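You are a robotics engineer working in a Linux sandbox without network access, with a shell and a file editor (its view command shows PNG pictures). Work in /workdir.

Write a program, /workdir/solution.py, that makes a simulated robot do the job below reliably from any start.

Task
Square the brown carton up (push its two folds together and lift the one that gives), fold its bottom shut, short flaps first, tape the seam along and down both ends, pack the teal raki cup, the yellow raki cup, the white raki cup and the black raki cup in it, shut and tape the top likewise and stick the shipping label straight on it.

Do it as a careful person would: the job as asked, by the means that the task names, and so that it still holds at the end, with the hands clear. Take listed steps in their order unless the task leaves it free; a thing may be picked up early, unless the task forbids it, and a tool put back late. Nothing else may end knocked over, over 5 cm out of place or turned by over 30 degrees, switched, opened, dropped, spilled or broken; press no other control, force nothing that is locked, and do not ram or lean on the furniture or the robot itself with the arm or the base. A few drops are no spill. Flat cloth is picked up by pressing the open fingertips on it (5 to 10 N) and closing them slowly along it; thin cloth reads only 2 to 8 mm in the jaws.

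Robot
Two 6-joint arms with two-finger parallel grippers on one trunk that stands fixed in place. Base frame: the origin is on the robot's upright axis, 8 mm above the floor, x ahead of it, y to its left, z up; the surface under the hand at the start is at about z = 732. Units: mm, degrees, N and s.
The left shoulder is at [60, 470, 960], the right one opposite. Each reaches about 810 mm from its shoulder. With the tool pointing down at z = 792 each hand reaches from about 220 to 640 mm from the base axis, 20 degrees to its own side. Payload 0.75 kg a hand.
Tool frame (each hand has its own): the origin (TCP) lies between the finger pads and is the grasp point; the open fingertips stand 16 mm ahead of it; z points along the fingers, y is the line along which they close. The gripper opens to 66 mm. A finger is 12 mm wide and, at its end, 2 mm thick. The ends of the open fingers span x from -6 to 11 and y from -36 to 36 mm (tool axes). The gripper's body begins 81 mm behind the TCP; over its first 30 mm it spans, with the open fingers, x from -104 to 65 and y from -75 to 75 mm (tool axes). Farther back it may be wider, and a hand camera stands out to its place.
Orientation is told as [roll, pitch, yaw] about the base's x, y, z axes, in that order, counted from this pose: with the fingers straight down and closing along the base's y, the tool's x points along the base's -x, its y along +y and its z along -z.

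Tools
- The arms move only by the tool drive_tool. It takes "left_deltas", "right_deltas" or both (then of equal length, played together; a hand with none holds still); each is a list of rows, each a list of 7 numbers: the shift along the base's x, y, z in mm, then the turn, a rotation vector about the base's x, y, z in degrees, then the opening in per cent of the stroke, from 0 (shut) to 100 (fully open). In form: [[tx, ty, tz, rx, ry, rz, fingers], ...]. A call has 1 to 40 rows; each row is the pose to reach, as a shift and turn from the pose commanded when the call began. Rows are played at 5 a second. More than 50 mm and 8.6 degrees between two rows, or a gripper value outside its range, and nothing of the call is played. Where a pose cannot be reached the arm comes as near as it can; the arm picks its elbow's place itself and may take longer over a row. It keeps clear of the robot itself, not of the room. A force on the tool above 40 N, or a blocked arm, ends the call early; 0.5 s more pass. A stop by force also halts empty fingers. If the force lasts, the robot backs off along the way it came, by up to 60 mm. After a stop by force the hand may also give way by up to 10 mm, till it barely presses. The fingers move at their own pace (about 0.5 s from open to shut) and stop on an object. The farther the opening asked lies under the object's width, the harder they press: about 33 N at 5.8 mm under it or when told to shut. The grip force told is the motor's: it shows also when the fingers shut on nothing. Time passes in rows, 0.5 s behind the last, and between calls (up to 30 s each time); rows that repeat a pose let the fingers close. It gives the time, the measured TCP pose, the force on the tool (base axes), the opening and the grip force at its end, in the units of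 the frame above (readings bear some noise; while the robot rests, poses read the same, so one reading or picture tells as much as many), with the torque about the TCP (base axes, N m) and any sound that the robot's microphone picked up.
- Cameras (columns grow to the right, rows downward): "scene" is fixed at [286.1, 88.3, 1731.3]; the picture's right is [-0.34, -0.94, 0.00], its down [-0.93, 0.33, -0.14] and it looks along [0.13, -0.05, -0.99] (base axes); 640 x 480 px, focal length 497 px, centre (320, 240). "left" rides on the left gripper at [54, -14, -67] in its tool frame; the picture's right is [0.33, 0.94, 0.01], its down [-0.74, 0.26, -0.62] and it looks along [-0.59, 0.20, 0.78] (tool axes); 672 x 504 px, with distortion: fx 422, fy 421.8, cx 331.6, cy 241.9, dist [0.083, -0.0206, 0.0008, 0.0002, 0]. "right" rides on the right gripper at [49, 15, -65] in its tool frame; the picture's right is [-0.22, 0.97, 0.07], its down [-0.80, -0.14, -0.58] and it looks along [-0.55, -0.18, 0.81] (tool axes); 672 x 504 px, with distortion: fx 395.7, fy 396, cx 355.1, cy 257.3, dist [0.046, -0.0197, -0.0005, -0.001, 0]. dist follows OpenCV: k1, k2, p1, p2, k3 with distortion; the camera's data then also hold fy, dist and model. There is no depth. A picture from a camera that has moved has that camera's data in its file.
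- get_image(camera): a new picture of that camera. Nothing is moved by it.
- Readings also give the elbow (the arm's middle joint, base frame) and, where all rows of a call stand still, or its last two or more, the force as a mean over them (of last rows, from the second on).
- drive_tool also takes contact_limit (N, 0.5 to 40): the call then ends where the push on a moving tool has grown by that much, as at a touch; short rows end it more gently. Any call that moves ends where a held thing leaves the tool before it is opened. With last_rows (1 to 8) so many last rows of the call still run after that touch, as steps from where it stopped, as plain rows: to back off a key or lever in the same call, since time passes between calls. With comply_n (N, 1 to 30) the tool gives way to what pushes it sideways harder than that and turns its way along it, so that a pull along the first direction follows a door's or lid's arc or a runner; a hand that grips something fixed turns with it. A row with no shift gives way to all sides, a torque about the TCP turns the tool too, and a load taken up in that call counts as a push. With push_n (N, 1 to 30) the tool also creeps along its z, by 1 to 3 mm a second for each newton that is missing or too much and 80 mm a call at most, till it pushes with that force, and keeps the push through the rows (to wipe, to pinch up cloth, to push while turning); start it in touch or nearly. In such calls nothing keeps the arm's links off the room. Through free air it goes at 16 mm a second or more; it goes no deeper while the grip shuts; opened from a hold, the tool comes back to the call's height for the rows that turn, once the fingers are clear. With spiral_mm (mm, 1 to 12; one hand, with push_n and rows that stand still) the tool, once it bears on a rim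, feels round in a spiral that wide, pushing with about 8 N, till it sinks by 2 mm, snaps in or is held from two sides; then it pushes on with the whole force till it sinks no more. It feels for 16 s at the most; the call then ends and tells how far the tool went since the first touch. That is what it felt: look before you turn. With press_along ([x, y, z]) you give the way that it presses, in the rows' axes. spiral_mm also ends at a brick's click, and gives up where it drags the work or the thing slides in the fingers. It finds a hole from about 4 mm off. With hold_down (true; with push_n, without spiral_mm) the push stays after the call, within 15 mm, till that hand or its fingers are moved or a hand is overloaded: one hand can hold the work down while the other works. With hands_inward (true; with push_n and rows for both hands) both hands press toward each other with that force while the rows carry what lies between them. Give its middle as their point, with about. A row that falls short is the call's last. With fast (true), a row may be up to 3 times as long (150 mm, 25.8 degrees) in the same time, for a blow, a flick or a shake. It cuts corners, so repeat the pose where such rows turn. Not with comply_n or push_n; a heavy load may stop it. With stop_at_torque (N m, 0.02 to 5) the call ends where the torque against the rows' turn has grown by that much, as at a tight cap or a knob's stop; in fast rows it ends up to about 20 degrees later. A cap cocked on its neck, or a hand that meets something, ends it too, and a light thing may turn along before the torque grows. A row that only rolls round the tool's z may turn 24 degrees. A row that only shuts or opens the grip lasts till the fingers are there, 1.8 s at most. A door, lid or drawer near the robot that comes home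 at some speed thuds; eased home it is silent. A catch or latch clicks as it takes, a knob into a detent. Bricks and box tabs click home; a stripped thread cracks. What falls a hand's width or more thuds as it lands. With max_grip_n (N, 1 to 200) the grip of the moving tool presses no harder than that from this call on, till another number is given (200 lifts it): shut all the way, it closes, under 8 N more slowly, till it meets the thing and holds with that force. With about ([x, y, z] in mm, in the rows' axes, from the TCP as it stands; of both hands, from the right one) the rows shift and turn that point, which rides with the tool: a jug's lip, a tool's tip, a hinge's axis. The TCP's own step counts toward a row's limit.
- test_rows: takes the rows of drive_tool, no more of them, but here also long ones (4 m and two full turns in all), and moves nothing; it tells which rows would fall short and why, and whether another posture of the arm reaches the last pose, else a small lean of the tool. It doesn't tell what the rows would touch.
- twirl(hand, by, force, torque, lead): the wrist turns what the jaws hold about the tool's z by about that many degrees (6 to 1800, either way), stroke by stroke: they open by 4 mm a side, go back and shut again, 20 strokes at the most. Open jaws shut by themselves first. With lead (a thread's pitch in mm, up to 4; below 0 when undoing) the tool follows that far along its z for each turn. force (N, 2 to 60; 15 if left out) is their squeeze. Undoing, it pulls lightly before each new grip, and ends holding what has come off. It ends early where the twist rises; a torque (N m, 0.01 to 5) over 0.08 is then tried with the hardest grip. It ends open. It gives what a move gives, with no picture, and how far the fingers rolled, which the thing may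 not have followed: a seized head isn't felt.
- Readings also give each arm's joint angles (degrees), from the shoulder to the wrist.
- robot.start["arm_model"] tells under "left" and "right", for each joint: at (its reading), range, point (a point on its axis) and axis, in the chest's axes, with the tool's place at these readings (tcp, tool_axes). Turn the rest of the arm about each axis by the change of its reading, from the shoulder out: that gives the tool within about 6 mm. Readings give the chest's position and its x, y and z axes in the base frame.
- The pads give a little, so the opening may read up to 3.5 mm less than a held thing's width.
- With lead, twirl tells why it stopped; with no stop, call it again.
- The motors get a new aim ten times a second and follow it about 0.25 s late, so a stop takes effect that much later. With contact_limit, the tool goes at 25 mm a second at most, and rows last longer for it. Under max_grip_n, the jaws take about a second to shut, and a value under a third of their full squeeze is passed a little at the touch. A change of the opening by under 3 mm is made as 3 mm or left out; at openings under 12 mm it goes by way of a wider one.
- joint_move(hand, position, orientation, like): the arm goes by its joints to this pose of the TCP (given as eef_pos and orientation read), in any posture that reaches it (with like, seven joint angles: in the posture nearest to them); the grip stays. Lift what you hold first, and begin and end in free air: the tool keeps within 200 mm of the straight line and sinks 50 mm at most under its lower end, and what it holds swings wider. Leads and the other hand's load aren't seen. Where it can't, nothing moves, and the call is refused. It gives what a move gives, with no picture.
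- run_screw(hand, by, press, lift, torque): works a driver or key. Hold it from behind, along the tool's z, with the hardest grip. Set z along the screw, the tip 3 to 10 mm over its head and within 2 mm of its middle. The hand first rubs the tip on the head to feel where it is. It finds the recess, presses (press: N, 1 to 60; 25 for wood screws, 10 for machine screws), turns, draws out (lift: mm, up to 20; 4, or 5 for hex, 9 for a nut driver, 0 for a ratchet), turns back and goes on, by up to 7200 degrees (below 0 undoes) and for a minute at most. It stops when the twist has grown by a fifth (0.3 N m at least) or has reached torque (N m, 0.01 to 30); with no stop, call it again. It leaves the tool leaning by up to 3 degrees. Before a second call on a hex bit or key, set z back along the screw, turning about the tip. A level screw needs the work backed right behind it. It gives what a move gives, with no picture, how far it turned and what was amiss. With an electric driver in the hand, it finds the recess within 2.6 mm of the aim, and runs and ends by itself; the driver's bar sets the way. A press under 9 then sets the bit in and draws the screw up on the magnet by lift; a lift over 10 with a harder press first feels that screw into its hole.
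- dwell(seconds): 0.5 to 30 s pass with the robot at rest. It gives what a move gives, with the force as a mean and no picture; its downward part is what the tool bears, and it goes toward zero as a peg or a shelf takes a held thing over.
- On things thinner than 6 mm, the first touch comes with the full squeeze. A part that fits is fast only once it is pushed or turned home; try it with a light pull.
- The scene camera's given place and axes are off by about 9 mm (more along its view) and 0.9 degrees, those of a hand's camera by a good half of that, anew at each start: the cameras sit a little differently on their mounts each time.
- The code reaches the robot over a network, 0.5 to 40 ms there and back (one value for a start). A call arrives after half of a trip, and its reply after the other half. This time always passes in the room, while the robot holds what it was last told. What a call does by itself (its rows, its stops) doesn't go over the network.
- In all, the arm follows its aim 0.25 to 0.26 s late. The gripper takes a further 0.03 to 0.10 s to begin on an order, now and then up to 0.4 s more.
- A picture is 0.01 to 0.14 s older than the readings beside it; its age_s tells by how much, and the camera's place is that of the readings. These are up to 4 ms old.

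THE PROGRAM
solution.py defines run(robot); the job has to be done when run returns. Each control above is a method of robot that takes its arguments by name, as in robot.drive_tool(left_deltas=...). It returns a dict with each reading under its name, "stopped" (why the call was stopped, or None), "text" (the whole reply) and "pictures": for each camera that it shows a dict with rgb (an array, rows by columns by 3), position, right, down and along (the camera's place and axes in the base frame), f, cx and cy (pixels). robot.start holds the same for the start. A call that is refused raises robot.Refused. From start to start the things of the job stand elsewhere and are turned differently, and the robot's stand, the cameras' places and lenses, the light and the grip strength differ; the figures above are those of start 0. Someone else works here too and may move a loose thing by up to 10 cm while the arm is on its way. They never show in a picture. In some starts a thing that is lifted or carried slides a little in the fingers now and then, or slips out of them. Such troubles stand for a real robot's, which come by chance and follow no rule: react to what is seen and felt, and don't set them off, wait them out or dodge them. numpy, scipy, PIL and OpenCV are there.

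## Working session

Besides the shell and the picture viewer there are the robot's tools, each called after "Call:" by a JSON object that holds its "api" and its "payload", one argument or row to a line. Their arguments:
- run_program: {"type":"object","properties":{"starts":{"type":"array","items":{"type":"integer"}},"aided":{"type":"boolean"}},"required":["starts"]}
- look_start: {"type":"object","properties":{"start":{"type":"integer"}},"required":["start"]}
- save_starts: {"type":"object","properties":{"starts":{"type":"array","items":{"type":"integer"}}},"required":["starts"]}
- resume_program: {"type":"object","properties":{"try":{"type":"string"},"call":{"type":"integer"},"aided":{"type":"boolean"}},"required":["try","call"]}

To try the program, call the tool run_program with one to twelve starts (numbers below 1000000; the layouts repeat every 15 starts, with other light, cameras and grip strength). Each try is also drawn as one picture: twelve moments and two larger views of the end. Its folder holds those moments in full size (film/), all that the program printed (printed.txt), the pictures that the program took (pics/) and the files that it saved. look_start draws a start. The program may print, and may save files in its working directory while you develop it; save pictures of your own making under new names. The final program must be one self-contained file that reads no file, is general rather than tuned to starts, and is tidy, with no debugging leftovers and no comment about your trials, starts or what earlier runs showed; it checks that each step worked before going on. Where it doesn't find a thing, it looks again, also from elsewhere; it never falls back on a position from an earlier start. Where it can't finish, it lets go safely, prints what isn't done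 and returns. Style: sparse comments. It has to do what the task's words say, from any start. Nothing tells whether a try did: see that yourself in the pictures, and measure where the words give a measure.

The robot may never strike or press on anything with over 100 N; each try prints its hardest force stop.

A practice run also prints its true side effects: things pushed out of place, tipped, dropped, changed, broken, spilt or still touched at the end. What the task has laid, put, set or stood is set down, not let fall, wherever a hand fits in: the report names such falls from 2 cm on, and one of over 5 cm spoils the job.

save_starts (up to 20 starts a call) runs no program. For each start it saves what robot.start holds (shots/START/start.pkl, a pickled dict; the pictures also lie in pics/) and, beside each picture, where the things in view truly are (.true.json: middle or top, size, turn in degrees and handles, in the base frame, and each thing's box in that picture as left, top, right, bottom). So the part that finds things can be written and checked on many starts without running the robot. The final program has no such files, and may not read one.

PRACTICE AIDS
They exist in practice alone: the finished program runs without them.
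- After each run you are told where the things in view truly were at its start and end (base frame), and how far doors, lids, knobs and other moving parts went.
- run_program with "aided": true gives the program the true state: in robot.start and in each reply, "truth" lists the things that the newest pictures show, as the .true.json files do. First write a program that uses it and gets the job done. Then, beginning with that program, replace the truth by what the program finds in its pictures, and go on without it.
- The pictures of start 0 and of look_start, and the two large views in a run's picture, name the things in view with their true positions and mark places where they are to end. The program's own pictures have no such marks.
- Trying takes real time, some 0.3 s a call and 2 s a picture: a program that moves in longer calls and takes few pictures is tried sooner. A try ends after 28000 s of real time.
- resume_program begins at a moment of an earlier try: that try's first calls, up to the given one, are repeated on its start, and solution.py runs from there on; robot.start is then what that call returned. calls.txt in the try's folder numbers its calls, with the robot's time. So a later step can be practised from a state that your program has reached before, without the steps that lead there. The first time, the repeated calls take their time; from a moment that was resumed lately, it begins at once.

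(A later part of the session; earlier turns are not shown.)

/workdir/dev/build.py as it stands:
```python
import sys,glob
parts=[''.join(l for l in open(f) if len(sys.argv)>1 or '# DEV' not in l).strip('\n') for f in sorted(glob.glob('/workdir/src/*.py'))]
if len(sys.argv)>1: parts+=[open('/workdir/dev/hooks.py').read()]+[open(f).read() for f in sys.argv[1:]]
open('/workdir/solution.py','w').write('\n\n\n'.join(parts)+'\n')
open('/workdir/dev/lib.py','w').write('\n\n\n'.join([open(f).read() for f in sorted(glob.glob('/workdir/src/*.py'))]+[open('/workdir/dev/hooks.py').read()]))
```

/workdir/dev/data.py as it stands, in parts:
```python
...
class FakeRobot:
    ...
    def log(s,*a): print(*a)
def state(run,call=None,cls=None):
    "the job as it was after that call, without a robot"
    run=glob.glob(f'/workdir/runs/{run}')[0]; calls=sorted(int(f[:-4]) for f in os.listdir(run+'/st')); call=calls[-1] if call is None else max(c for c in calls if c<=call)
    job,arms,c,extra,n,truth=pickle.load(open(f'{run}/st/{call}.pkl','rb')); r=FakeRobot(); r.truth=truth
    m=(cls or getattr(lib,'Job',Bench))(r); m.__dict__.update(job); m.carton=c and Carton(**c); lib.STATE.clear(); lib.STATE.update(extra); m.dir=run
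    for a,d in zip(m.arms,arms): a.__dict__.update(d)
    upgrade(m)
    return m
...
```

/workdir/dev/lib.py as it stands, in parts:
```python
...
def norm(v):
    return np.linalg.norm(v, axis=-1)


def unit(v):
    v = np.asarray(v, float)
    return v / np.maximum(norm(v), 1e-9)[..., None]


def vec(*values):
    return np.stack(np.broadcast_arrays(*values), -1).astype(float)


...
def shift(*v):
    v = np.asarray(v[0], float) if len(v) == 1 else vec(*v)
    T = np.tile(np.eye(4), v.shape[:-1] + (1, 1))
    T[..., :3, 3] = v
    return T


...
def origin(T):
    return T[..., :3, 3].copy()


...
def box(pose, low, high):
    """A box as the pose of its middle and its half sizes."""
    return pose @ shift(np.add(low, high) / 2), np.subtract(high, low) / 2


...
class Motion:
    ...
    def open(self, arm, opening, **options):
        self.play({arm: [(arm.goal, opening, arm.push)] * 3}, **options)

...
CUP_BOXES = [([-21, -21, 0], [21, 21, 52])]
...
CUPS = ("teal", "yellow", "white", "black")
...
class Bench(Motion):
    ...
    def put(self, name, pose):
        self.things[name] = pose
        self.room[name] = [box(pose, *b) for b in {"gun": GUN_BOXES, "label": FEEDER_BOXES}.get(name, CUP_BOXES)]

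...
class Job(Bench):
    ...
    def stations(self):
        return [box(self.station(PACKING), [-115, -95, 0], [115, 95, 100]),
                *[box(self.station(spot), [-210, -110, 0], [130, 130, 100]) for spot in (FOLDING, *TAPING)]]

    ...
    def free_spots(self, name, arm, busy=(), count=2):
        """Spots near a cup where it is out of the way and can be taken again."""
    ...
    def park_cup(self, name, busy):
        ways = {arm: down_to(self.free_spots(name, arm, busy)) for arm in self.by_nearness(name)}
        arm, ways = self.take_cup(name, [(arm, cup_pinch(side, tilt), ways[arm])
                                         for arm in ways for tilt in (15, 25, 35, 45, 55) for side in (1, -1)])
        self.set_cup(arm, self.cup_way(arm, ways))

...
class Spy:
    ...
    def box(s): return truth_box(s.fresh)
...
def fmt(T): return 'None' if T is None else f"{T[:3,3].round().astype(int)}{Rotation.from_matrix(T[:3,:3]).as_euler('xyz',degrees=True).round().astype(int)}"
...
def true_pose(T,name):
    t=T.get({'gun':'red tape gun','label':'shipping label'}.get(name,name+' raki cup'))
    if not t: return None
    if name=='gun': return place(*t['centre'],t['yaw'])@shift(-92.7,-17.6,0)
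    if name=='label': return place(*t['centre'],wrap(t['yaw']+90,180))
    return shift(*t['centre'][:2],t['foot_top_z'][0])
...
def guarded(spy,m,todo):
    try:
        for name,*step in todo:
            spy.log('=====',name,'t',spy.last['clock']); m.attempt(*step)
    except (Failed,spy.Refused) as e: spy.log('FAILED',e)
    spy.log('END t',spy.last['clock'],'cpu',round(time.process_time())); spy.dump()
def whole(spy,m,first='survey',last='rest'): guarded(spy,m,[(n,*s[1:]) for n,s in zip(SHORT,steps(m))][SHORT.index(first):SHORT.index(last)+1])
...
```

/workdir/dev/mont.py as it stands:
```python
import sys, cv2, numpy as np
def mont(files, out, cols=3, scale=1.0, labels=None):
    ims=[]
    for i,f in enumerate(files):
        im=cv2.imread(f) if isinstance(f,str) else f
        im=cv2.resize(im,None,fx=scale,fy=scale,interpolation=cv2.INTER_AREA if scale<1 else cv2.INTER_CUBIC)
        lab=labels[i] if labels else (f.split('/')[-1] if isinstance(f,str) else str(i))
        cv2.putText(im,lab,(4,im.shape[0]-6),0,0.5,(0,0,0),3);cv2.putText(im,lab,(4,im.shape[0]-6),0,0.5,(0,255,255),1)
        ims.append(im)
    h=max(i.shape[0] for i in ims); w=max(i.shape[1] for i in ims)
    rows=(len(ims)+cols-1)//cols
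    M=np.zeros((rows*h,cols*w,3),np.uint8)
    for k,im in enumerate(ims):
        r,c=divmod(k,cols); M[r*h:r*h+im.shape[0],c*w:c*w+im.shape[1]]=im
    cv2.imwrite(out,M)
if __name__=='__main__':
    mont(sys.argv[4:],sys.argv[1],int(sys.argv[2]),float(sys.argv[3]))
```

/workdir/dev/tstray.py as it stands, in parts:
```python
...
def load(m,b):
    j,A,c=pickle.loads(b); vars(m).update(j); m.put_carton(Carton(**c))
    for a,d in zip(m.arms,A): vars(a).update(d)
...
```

```bash
cd /workdir; cat > exp/x.py <<'E'
def run(robot):
    spy=Spy(robot); m=Job(spy); whole(spy,m,'survey','survey')
    if m.bare is None: return
    def far(s):
        T=pickle.load(open(f'/workdir/dev/ck/d{s}.pkl','rb'))[1]
        return sum(norm((true_pose(T,n)-m.things[n])[:2,3]) for n in('gun','label'))
    d={3:0,4:18,5:36}.get(min(range(15),key=far))
    if d is not None:
        free=Job.free_spots
        order=sorted(CUPS,key=lambda n:m.things[n][1,3]); name,other=order[-1],order[0]
        true=m.things[other]; away=max(m.free_spots(other,m.right,[box(true,*CUP_BOXES[0])],5),key=lambda s:-abs(norm(s-origin(true))-90))
        m.put(other,shift(away)); once=[origin(true)+d*unit(vec(400,-200,m.table)-origin(true)+.1*X)]
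        def step():
            try: m.park_cup(name,m.stations())
            finally: Job.free_spots=free
        Job.free_spots=lambda *a:once; spy.log('TEST',d,name,other,fmt(true),away)
        guarded(spy,m,[('park',step)])
    whole(spy,m,'square')
E
python dev/build.py exp/x.py; cd dev; python - <<'E'
from data import *
for s in range(15): T=pickle.load(open(f'/workdir/dev/ck/d{s}.pkl','rb'))[1]; [true_pose(T,n) for n in('gun','label')]
m=state('133_start168',116); pickle.dumps(m.strays); print('ok')
E
cd ..
```

```text
Traceback (most recent call last):
  File "<stdin>", line 3, in <module>
  File "/workdir/dev/data.py", line 19, in state
    job,arms,c,extra,n,truth=pickle.load(open(f'{run}/st/{call}.pkl','rb')); r=FakeRobot(); r.truth=truth
                             ~~~~~~~~~~~^^^^^^^^^^^^^^^^^^^^^^^^^^^^^^^^^^^
EOFError: Ran out of input
```

Call:
{"api": "run_program", "payload": {
  "starts": [166,167,168,169,170,171,172,173],
  "aided": true
}}

```text
start 166: the program ran to its end; ended at 1861 s after 818 calls; force stops 0; side effects: none; picture: runs/134_start166/film.png
truly, at the start (base frame, mm): teal raki cup middle [432.0, -163.0, 759.0], turned 63.0 degrees; brown carton inside top [460.0, 289.0, 808.0], turned -108.0 degrees; yellow raki cup middle [378.0, 8.0, 759.0], turned -8.0 degrees; white raki cup middle [311.0, -171.0, 759.0], turned 150.0 degrees; black raki cup middle [465.0, -69.0, 759.0], turned 8.0 degrees; shipping label middle [581.0, -146.0, 809.0], turned -113.0 degrees; brown carton back bottom flap middle [378.0, 168.0, 745.0], turned to 0.0 degrees (shut 90.0, open 0.0); brown carton right bottom flap middle [374.0, 143.0, 738.0], turned to -0.0 degrees (shut 90.0, open 0.0); brown carton back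 wall middle [456.0, 143.0, 745.0], turned to 178.0 degrees (shut 90.0, open 0.0); brown carton right wall middle [448.0, 119.0, 738.0], turned to 2.0 degrees (shut 90.0, open 0.0); brown carton front bottom flap middle [421.0, 301.0, 736.0], turned to 0.0 degrees (shut 90.0, open 0.0); brown carton left bottom flap middle [432.0, 324.0, 742.0], turned to 0.0 degrees (shut 90.0, open 0.0); brown carton back top flap middle [533.0, 119.0, 745.0], turned to 0.0 degrees (shut 90.0, open 0.0); brown carton right top flap middle [522.0, 96.0, 738.0], turned to -0.0 degrees (shut 90.0, open 0.0); brown carton left wall middle [506.0, 301.0, 742.0], turned to 2.0 degrees (shut 90.0, open 0.0); brown carton front top flap middle [576.0, 252.0, 736.0], turned to 0.0 degrees (shut 90.0, open 0.0)
truly, at the end (base frame, mm): brown carton middle [475.0, 24.0, 782.0], turned -133.0 degrees; shipping label middle [448.0, 53.0, 829.0], turned -42.0 degrees; red tape gun middle [431.0, 495.0, 763.0], turned 17.0 degrees; blue t-shirt middle [566.0, -540.0, 761.0], its own corners (two of the hem, then the upper outer ends) [[512.0, -567.0, 740.0], [535.0, -519.0, 736.0], [577.0, -573.0, 735.0], [555.0, -395.0, 741.0]], the middle of its top edge [603.0, -500.0, 736.0], 20% lying open; loop handle middle [500.0, 710.0, 775.0], turned 4.0 degrees; slate slab middle [416.0, 746.0, 747.0], turned -86.0 degrees
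truly, parts that move: brown carton back bottom flap turns from 90 (shut) to 0 (open) degrees: 0 at the start, -7.8 to 90.4 on the way, 90 at the end; brown carton right bottom flap turns from 90 (shut) to 0 (open) degrees: -0 at the start, -0 to 106.1 on the way, 89.7 at the end; brown carton back wall turns from 90 (shut) to 0 (open) degrees: 178 at the start, 45 to 178 on the way, 90.1 at the end; brown carton right wall turns from 90 (shut) to 0 (open) degrees: 2 at the start, 2 to 135 on the way, 89.9 at the end; brown carton front bottom flap turns from 90 (shut) to 0 (open) degrees: 0 at the start, 0 to 90.3 on the way, 90 at the end; brown carton left bottom flap turns from 90 (shut) to 0 (open) degrees: 0 at the start, 0 to 105.5 on the way, 89.7 at the end; brown carton back top flap turns from 90 (shut) to 0 (open) degrees: 0 at the start, -5.1 to 90.3 on the way, 90.2 at the end; brown carton right top flap turns from 90 (shut) to 0 (open) degrees: -0 at the start, -0.1 to 105 on the way, 90 at the end

start 167: the program ran to its end; ended at 2249 s after 1032 calls; force stops 0; side effects: none; picture: runs/134_start167/film.png
truly, at the start (base frame, mm): teal raki cup middle [293.0, -21.0, 759.0], turned 92.0 degrees; brown carton inside top [313.0, 206.0, 807.0], turned -17.0 degrees; yellow raki cup middle [289.0, 56.0, 759.0], turned -7.0 degrees; white raki cup middle [538.0, -15.0, 759.0], turned -163.0 degrees; black raki cup middle [279.0, -201.0, 759.0], turned -142.0 degrees; shipping label middle [467.0, -158.0, 809.0], turned -69.0 degrees; brown carton back bottom flap middle [435.0, 126.0, 744.0], turned to 0.0 degrees (shut 90.0, open 0.0); brown carton back wall middle [459.0, 204.0, 744.0], turned to 178.0 degrees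 (shut 90.0, open 0.0); brown carton front bottom flap middle [301.0, 166.0, 735.0], turned to -0.0 degrees (shut 90.0, open 0.0); brown carton left bottom flap middle [278.0, 177.0, 742.0], turned to 0.0 degrees (shut 90.0, open 0.0); brown carton left wall middle [301.0, 252.0, 742.0], turned to 2.0 degrees (shut 90.0, open 0.0); brown carton right bottom flap middle [460.0, 123.0, 738.0], turned to -0.0 degrees (shut 90.0, open 0.0); brown carton back top flap middle [482.0, 282.0, 744.0], turned to 0.0 degrees (shut 90.0, open 0.0); brown carton left top flap middle [323.0, 326.0, 742.0], turned to 0.0 degrees (shut 90.0, open 0.0); brown carton front top flap middle [348.0, 322.0, 735.0], turned to -0.0 degrees (shut 90.0, open 0.0); red tape gun middle [444.0, 459.0, 763.0], turned -43.0 degrees
truly, at the end (base frame, mm): shipping label middle [447.0, 61.0, 828.0], turned -43.0 degrees; blue t-shirt middle [401.0, -504.0, 760.0], its own corners (two of the hem, then the upper outer ends) [[345.0, -524.0, 739.0], [373.0, -479.0, 735.0], [408.0, -538.0, 735.0], [408.0, -359.0, 741.0]], the middle of its top edge [443.0, -469.0, 735.0], 20% lying open; red tape gun middle [444.0, 457.0, 763.0], turned -44.0 degrees; slate slab middle [410.0, 790.0, 746.0], turned -93.0 degrees
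truly, parts that move: brown carton back bottom flap turns from 90 (shut) to 0 (open) degrees: 0 at the start, -9.2 to 90.4 on the way, 90 at the end; brown carton back wall turns from 90 (shut) to 0 (open) degrees: 178 at the start, 45 to 178 on the way, 90.2 at the end; brown carton front bottom flap turns from 90 (shut) to 0 (open) degrees: -0 at the start, -1 to 90.3 on the way, 90 at the end; brown carton left bottom flap turns from 90 (shut) to 0 (open) degrees: 0 at the start, 0 to 104.4 on the way, 89.7 at the end; brown carton left wall turns from 90 (shut) to 0 (open) degrees: 2 at the start, 2 to 135 on the way, 89.8 at the end; brown carton right bottom flap turns from 90 (shut) to 0 (open) degrees: -0 at the start, -0.1 to 105.7 on the way, 89.7 at the end; brown carton back top flap turns from 90 (shut) to 0 (open) degrees: 0 at the start, -4.2 to 90.3 on the way, 90.2 at the end; brown carton left top flap turns from 90 (shut) to 0 (open) degrees: 0 at the start, 0 to 104.7 on the way, 90 at the end

start 168: the program ran to its end; ended at 2032 s after 937 calls; force stops 0; side effects: none; picture: runs/134_start168/film.png
truly, at the start (base frame, mm): brown carton middle [471.0, 156.0, 741.0], turned -95.0 degrees; teal raki cup middle [430.0, -141.0, 765.0], turned 25.0 degrees; brown carton inside top [432.0, 160.0, 813.0], turned -95.0 degrees; yellow raki cup middle [452.0, -264.0, 765.0], turned 112.0 degrees; white raki cup middle [488.0, -180.0, 765.0], turned 62.0 degrees; black raki cup middle [478.0, -359.0, 765.0], turned 111.0 degrees; shipping label middle [593.0, -312.0, 815.0], turned -50.0 degrees; brown carton back bottom flap middle [377.0, 25.0, 750.0], turned to 0.0 degrees (shut 90.0, open 0.0); brown carton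 front bottom flap middle [390.0, 164.0, 741.0], turned to -0.0 degrees (shut 90.0, open 0.0); brown carton left bottom flap middle [397.0, 189.0, 748.0], turned to 0.0 degrees (shut 90.0, open 0.0); brown carton right bottom flap middle [379.0, -1.0, 744.0], turned to -0.0 degrees (shut 90.0, open 0.0); brown carton back wall middle [458.0, 17.0, 750.0], turned to 178.0 degrees (shut 90.0, open 0.0); brown carton left wall middle [474.0, 181.0, 748.0], turned to 2.0 degrees (shut 90.0, open 0.0); brown carton right wall middle [456.0, -8.0, 744.0], turned to 2.0 degrees (shut 90.0, open 0.0); label feeder middle [613.0, -295.0, 777.0], turned -50.0 degrees; brown carton back top flap middle [539.0, 9.0, 750.0], turned to 0.0 degrees (shut 90.0, open 0.0)
truly, at the end (base frame, mm): brown carton middle [479.0, 26.0, 787.0], turned -132.0 degrees; shipping label middle [448.0, 58.0, 835.0], turned -41.0 degrees; clay rosette middle [317.0, 580.0, 768.0], turned -83.0 degrees; clay leaf middle [399.0, 590.0, 768.0], turned -83.0 degrees; clay rosette middle [308.0, 657.0, 768.0], turned -83.0 degrees; slate slab middle [395.0, 629.0, 752.0], turned -83.0 degrees; clay leaf middle [390.0, 667.0, 768.0], turned -83.0 degrees; loop handle middle [481.0, 600.0, 778.0], turned 7.0 degrees; loop handle middle [472.0, 677.0, 778.0], turned 7.0 degrees; red tape gun middle [485.0, 382.0, 769.0], turned 5.0 degrees; blue t-shirt middle [614.0, -647.0, 766.0], its own corners (two of the hem, then the upper outer ends) [[562.0, -676.0, 745.0], [582.0, -627.0, 741.0], [627.0, -679.0, 741.0], [595.0, -502.0, 747.0]], the middle of its top edge [649.0, -605.0, 741.0], 20% lying open; unfired casserole middle [387.0, 859.0, 803.0], turned -83.0 degrees
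truly, parts that move: brown carton back bottom flap turns from 90 (shut) to 0 (open) degrees: 0 at the start, -8.5 to 90.4 on the way, 90 at the end; brown carton front bottom flap turns from 90 (shut) to 0 (open) degrees: -0 at the start, -0.1 to 90.3 on the way, 90 at the end; brown carton left bottom flap turns from 90 (shut) to 0 (open) degrees: 0 at the start, 0 to 103.9 on the way, 89.7 at the end; brown carton right bottom flap turns from 90 (shut) to 0 (open) degrees: -0 at the start, -0 to 105.3 on the way, 89.7 at the end; brown carton back wall turns from 90 (shut) to 0 (open) degrees: 178 at the start, 45 to 178 on the way, 90.1 at the end; brown carton left wall turns from 90 (shut) to 0 (open) degrees: 2 at the start, 2 to 135 on the way, 89.9 at the end; brown carton right wall turns from 90 (shut) to 0 (open) degrees: 2 at the start, 2 to 135 on the way, 89.9 at the end; brown carton back top flap turns from 90 (shut) to 0 (open) degrees: 0 at the start, -2.8 to 90.3 on the way, 90.2 at the end

start 169: the program ran to its end; ended at 2155 s after 958 calls; force stops 0; side effects: none; picture: runs/134_start169/film.png
truly, at the start (base frame, mm): brown carton middle [362.0, 152.0, 734.0], turned -87.0 degrees; teal raki cup middle [313.0, -239.0, 757.0], turned 135.0 degrees; brown carton inside top [323.0, 150.0, 805.0], turned -87.0 degrees; yellow raki cup middle [393.0, -349.0, 757.0], turned -101.0 degrees; white raki cup middle [561.0, -103.0, 757.0], turned 135.0 degrees; black raki cup middle [435.0, -174.0, 757.0], turned -135.0 degrees; shipping label middle [575.0, -322.0, 807.0], turned -57.0 degrees; brown carton back bottom flap middle [289.0, 8.0, 743.0], turned to 0.0 degrees (shut 90.0, open 0.0); brown carton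 back wall middle [370.0, 12.0, 743.0], turned to 178.0 degrees (shut 90.0, open 0.0); brown carton right wall middle [371.0, -13.0, 736.0], turned to 2.0 degrees (shut 90.0, open 0.0); brown carton front bottom flap middle [281.0, 147.0, 734.0], turned to 0.0 degrees (shut 90.0, open 0.0); brown carton left bottom flap middle [283.0, 173.0, 740.0], turned to 0.0 degrees (shut 90.0, open 0.0); brown carton left wall middle [361.0, 177.0, 740.0], turned to 2.0 degrees (shut 90.0, open 0.0); brown carton back top flap middle [451.0, 17.0, 743.0], turned to 0.0 degrees (shut 90.0, open 0.0); label feeder middle [597.0, -307.0, 769.0], turned -57.0 degrees; brown carton right top flap middle [449.0, -8.0, 736.0], turned to -0.0 degrees (shut 90.0, open 0.0)
truly, at the end (base frame, mm): shipping label middle [444.0, 56.0, 827.0], turned -41.0 degrees; slate slab middle [366.0, 623.0, 744.0], turned -84.0 degrees; red tape gun middle [401.0, 389.0, 761.0], turned 13.0 degrees; blue t-shirt middle [576.0, -655.0, 758.0], its own corners (two of the hem, then the upper outer ends) [[524.0, -683.0, 738.0], [545.0, -634.0, 734.0], [589.0, -687.0, 733.0], [559.0, -510.0, 739.0]], the middle of its top edge [612.0, -612.0, 734.0], 20% lying open
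truly, parts that move: brown carton back bottom flap turns from 90 (shut) to 0 (open) degrees: 0 at the start, -11.3 to 90.4 on the way, 90 at the end; brown carton back wall turns from 90 (shut) to 0 (open) degrees: 178 at the start, 45 to 178 on the way, 90.1 at the end; brown carton right wall turns from 90 (shut) to 0 (open) degrees: 2 at the start, 2 to 91.9 on the way, 89.9 at the end; brown carton front bottom flap turns from 90 (shut) to 0 (open) degrees: 0 at the start, -0.1 to 90.3 on the way, 90 at the end; brown carton left bottom flap turns from 90 (shut) to 0 (open) degrees: 0 at the start, 0 to 105.1 on the way, 89.7 at the end; brown carton left wall turns from 90 (shut) to 0 (open) degrees: 2 at the start, 2 to 135 on the way, 89.9 at the end; brown carton back top flap turns from 90 (shut) to 0 (open) degrees: 0 at the start, -6 to 90.3 on the way, 90.2 at the end; brown carton right top flap turns from 90 (shut) to 0 (open) degrees: -0 at the start, -0 to 105.7 on the way, 90 at the end

start 170: the program ran to its end; ended at 2210 s after 951 calls; force stops 0; side effects: none; picture: runs/134_start170/film.png
truly, at the start (base frame, mm): brown carton middle [326.0, 15.0, 740.0], turned 21.0 degrees; teal raki cup middle [298.0, -161.0, 764.0], turned 113.0 degrees; brown carton inside top [340.0, -22.0, 812.0], turned 21.0 degrees; yellow raki cup middle [400.0, -148.0, 764.0], turned -28.0 degrees; white raki cup middle [349.0, -213.0, 764.0], turned 1.0 degrees; black raki cup middle [569.0, -76.0, 764.0], turned 83.0 degrees; shipping label middle [517.0, -218.0, 814.0], turned -75.0 degrees; brown carton left top flap middle [274.0, 78.0, 746.0], turned to 0.0 degrees (shut 90.0, open 0.0); brown carton front top flap middle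 [296.0, 91.0, 740.0], turned to -0.0 degrees (shut 90.0, open 0.0); brown carton left wall middle [302.0, 6.0, 746.0], turned to 2.0 degrees (shut 90.0, open 0.0); brown carton back top flap middle [427.0, 141.0, 749.0], turned to 0.0 degrees (shut 90.0, open 0.0); brown carton back wall middle [456.0, 65.0, 749.0], turned to 178.0 degrees (shut 90.0, open 0.0); brown carton left bottom flap middle [330.0, -67.0, 746.0], turned to 0.0 degrees (shut 90.0, open 0.0); brown carton front bottom flap middle [355.0, -61.0, 740.0], turned to -0.0 degrees (shut 90.0, open 0.0); brown carton back bottom flap middle [485.0, -11.0, 749.0], turned to 0.0 degrees (shut 90.0, open 0.0); label feeder middle [542.0, -211.0, 776.0], turned -75.0 degrees
truly, at the end (base frame, mm): brown carton middle [477.0, 28.0, 786.0], turned -133.0 degrees; shipping label middle [446.0, 61.0, 833.0], turned -43.0 degrees; clay rosette middle [247.0, 661.0, 767.0], turned -85.0 degrees; loop handle middle [404.0, 675.0, 779.0], turned 5.0 degrees; red tape gun middle [392.0, 370.0, 767.0], turned -32.0 degrees; blue t-shirt middle [499.0, -577.0, 765.0], its own corners (two of the hem, then the upper outer ends) [[446.0, -605.0, 744.0], [467.0, -556.0, 740.0], [511.0, -610.0, 739.0], [485.0, -432.0, 745.0]], the middle of its top edge [535.0, -536.0, 740.0], 20% lying open; slate slab middle [322.0, 706.0, 751.0], turned -85.0 degrees
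truly, parts that move: brown carton left top flap turns from 90 (shut) to 0 (open) degrees: 0 at the start, 0 to 104.1 on the way, 90 at the end; brown carton front top flap turns from 90 (shut) to 0 (open) degrees: -0 at the start, -11.3 to 90.4 on the way, 90.3 at the end; brown carton left wall turns from 90 (shut) to 0 (open) degrees: 2 at the start, 2 to 135 on the way, 89.9 at the end; brown carton back top flap turns from 90 (shut) to 0 (open) degrees: 0 at the start, -8.3 to 90.3 on the way, 90.2 at the end; brown carton back wall turns from 90 (shut) to 0 (open) degrees: 178 at the start, 45 to 178 on the way, 90.1 at the end; brown carton left bottom flap turns from 90 (shut) to 0 (open) degrees: 0 at the start, 0 to 104.8 on the way, 89.7 at the end; brown carton front bottom flap turns from 90 (shut) to 0 (open) degrees: -0 at the start, -0.1 to 90.3 on the way, 90 at the end; brown carton back bottom flap turns from 90 (shut) to 0 (open) degrees: 0 at the start, -12.3 to 90.4 on the way, 90 at the end

start 171: the program ran to its end; ended at 1971 s after 871 calls; force stops 0; side effects: none; picture: runs/134_start171/film.png
truly, at the start (base frame, mm): brown carton middle [390.0, 214.0, 749.0], turned -59.0 degrees; teal raki cup middle [431.0, -74.0, 773.0], turned -154.0 degrees; brown carton inside top [356.0, 194.0, 821.0], turned -59.0 degrees; yellow raki cup middle [589.0, -26.0, 773.0], turned -177.0 degrees; white raki cup middle [358.0, -27.0, 773.0], turned 64.0 degrees; black raki cup middle [519.0, -14.0, 773.0], turned 145.0 degrees; shipping label middle [560.0, -167.0, 823.0], turned -120.0 degrees; brown carton left wall middle [377.0, 236.0, 756.0], turned to 2.0 degrees (shut 90.0, open 0.0); brown carton left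 bottom flap middle [311.0, 195.0, 756.0], turned to 0.0 degrees (shut 90.0, open 0.0); brown carton front bottom flap middle [320.0, 172.0, 749.0], turned to -0.0 degrees (shut 90.0, open 0.0); brown carton back bottom flap middle [394.0, 53.0, 758.0], turned to 0.0 degrees (shut 90.0, open 0.0); brown carton left top flap middle [443.0, 276.0, 756.0], turned to 0.0 degrees (shut 90.0, open 0.0); brown carton front top flap middle [459.0, 257.0, 749.0], turned to -0.0 degrees (shut 90.0, open 0.0); brown carton back wall middle [463.0, 95.0, 758.0], turned to 178.0 degrees (shut 90.0, open 0.0); brown carton back top flap middle [532.0, 137.0, 758.0], turned to 0.0 degrees (shut 90.0, open 0.0); label feeder middle [583.0, -180.0, 785.0], turned -120.0 degrees
truly, at the end (base frame, mm): brown carton middle [477.0, 30.0, 795.0], turned -132.0 degrees; shipping label middle [444.0, 61.0, 843.0], turned -41.0 degrees; blue t-shirt middle [509.0, -532.0, 774.0], its own corners (two of the hem, then the upper outer ends) [[454.0, -555.0, 753.0], [479.0, -509.0, 749.0], [518.0, -566.0, 749.0], [507.0, -386.0, 755.0]], the middle of its top edge [548.0, -494.0, 749.0], 20% lying open; red tape gun middle [505.0, 511.0, 776.0], turned -5.0 degrees; slate slab middle [437.0, 760.0, 760.0], turned -90.0 degrees
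truly, parts that move: brown carton left wall turns from 90 (shut) to 0 (open) degrees: 2 at the start, 2 to 135 on the way, 89.4 at the end; brown carton left bottom flap turns from 90 (shut) to 0 (open) degrees: 0 at the start, 0 to 105.4 on the way, 89.7 at the end; brown carton front bottom flap turns from 90 (shut) to 0 (open) degrees: -0 at the start, -0 to 90.3 on the way, 90 at the end; brown carton back bottom flap turns from 90 (shut) to 0 (open) degrees: 0 at the start, -8.1 to 90.4 on the way, 90 at the end; brown carton left top flap turns from 90 (shut) to 0 (open) degrees: 0 at the start, 0 to 105.3 on the way, 90 at the end; brown carton front top flap turns from 90 (shut) to 0 (open) degrees: -0 at the start, -7.6 to 90.4 on the way, 90.3 at the end; brown carton back wall turns from 90 (shut) to 0 (open) degrees: 178 at the start, 45 to 178 on the way, 90.6 at the end; brown carton back top flap turns from 90 (shut) to 0 (open) degrees: 0 at the start, -5.2 to 90.3 on the way, 90.2 at the end

start 172: the program ran to its end; ended at 1932 s after 845 calls; force stops 0; side effects: none; picture: runs/134_start172/film.png
truly, at the start (base frame, mm): brown carton middle [472.0, 71.0, 751.0], turned -90.0 degrees; teal raki cup middle [374.0, -305.0, 774.0], turned -58.0 degrees; brown carton inside top [432.0, 71.0, 823.0], turned -90.0 degrees; yellow raki cup middle [446.0, -394.0, 774.0], turned 70.0 degrees; white raki cup middle [393.0, -216.0, 774.0], turned 126.0 degrees; black raki cup middle [278.0, -176.0, 774.0], turned 14.0 degrees; shipping label middle [570.0, -307.0, 825.0], turned -116.0 degrees; brown carton back bottom flap middle [391.0, -69.0, 760.0], turned to 0.0 degrees (shut 90.0, open 0.0); brown carton front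 bottom flap middle [390.0, 70.0, 751.0], turned to 0.0 degrees (shut 90.0, open 0.0); brown carton left bottom flap middle [394.0, 96.0, 758.0], turned to 0.0 degrees (shut 90.0, open 0.0); brown carton back wall middle [473.0, -69.0, 760.0], turned to 178.0 degrees (shut 90.0, open 0.0); brown carton right wall middle [473.0, -94.0, 754.0], turned to 2.0 degrees (shut 90.0, open 0.0); brown carton left wall middle [472.0, 96.0, 758.0], turned to 2.0 degrees (shut 90.0, open 0.0); brown carton back top flap middle [554.0, -68.0, 760.0], turned to 0.0 degrees (shut 90.0, open 0.0); brown carton right top flap middle [550.0, -94.0, 754.0], turned to -0.0 degrees (shut 90.0, open 0.0); brown carton front top flap middle [553.0, 71.0, 751.0], turned to 0.0 degrees (shut 90.0, open 0.0)
truly, at the end (base frame, mm): brown carton middle [480.0, 24.0, 797.0], turned -133.0 degrees; shipping label middle [450.0, 54.0, 845.0], turned -43.0 degrees; slate slab middle [434.0, 576.0, 762.0], turned -92.0 degrees; blue t-shirt middle [442.0, -719.0, 776.0], its own corners (two of the hem, then the upper outer ends) [[386.0, -739.0, 755.0], [414.0, -694.0, 751.0], [450.0, -753.0, 751.0], [447.0, -573.0, 757.0]], the middle of its top edge [483.0, -683.0, 751.0], 20% lying open; red tape gun middle [499.0, 274.0, 779.0], turned 12.0 degrees; label feeder middle [594.0, -319.0, 787.0], turned -116.0 degrees
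truly, parts that move: brown carton back bottom flap turns from 90 (shut) to 0 (open) degrees: 0 at the start, -13.2 to 90.4 on the way, 90 at the end; brown carton front bottom flap turns from 90 (shut) to 0 (open) degrees: 0 at the start, 0 to 90.3 on the way, 90 at the end; brown carton left bottom flap turns from 90 (shut) to 0 (open) degrees: 0 at the start, 0 to 106.2 on the way, 89.7 at the end; brown carton back wall turns from 90 (shut) to 0 (open) degrees: 178 at the start, 45 to 178 on the way, 90.4 at the end; brown carton right wall turns from 90 (shut) to 0 (open) degrees: 2 at the start, 2 to 92.3 on the way, 89.6 at the end; brown carton left wall turns from 90 (shut) to 0 (open) degrees: 2 at the start, 2 to 135 on the way, 89.6 at the end; brown carton back top flap turns from 90 (shut) to 0 (open) degrees: 0 at the start, -5.7 to 90.3 on the way, 90.2 at the end; brown carton right top flap turns from 90 (shut) to 0 (open) degrees: -0 at the start, -0.1 to 104.4 on the way, 90 at the end

start 173: the program ran to its end; ended at 1899 s after 855 calls; force stops 0; side effects: none; picture: runs/134_start173/film.png
truly, at the start (base frame, mm): brown carton middle [497.0, 267.0, 748.0], turned -110.0 degrees; teal raki cup middle [452.0, -5.0, 772.0], turned 129.0 degrees; brown carton inside top [460.0, 280.0, 819.0], turned -110.0 degrees; yellow raki cup middle [489.0, -66.0, 772.0], turned 131.0 degrees; white raki cup middle [411.0, -99.0, 772.0], turned 158.0 degrees; black raki cup middle [325.0, -15.0, 772.0], turned -65.0 degrees; shipping label middle [525.0, -204.0, 821.0], turned -90.0 degrees; brown carton back bottom flap middle [373.0, 163.0, 756.0], turned to 0.0 degrees (shut 90.0, open 0.0); folded orange t-shirt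 middle [508.0, -908.0, 777.0], turned -87.0 degrees; blue t-shirt middle [554.0, -511.0, 772.0], its own corners (two of the hem, then the upper outer ends) [[500.0, -536.0, 751.0], [524.0, -489.0, 748.0], [565.0, -545.0, 747.0], [548.0, -366.0, 753.0]], the middle of its top edge [592.0, -472.0, 748.0], 20% lying open; brown carton back wall middle [450.0, 135.0, 756.0], turned to 178.0 degrees (shut 90.0, open 0.0); folded orange t-shirt middle [517.0, -903.0, 756.0], turned -89.0 degrees; brown carton front bottom flap middle [420.0, 294.0, 748.0], turned to 0.0 degrees (shut 90.0, open 0.0); brown carton left bottom flap middle [433.0, 317.0, 754.0], turned to 0.0 degrees (shut 90.0, open 0.0); brown carton back top flap middle [526.0, 108.0, 756.0], turned to 0.0 degrees (shut 90.0, open 0.0); brown carton left wall middle [505.0, 291.0, 754.0], turned to 2.0 degrees (shut 90.0, open 0.0)
truly, at the end (base frame, mm): shipping label middle [445.0, 58.0, 841.0], turned -42.0 degrees; red tape gun middle [464.0, 542.0, 775.0], turned 16.0 degrees; blue t-shirt middle [554.0, -511.0, 772.0], its own corners (two of the hem, then the upper outer ends) [[500.0, -536.0, 751.0], [524.0, -489.0, 748.0], [565.0, -545.0, 747.0], [548.0, -366.0, 753.0]], the middle of its top edge [592.0, -472.0, 748.0], 20% lying open
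truly, parts that move: brown carton back bottom flap turns from 90 (shut) to 0 (open) degrees: 0 at the start, -11.3 to 90.4 on the way, 90 at the end; brown carton back wall turns from 90 (shut) to 0 (open) degrees: 178 at the start, 45 to 178 on the way, 90.2 at the end; brown carton front bottom flap turns from 90 (shut) to 0 (open) degrees: 0 at the start, -0.5 to 90.3 on the way, 90 at the end; brown carton left bottom flap turns from 90 (shut) to 0 (open) degrees: 0 at the start, 0 to 104.8 on the way, 89.7 at the end; brown carton back top flap turns from 90 (shut) to 0 (open) degrees: 0 at the start, -5.6 to 90.3 on the way, 90.2 at the end; brown carton left wall turns from 90 (shut) to 0 (open) degrees: 2 at the start, 2 to 135 on the way, 89.8 at the end; brown carton left top flap turns from 90 (shut) to 0 (open) degrees: 0 at the start, 0 to 104.1 on the way, 89.9 at the end; brown carton front top flap turns from 90 (shut) to 0 (open) degrees: 0 at the start, -11.6 to 90.4 on the way, 90.3 at the end
```

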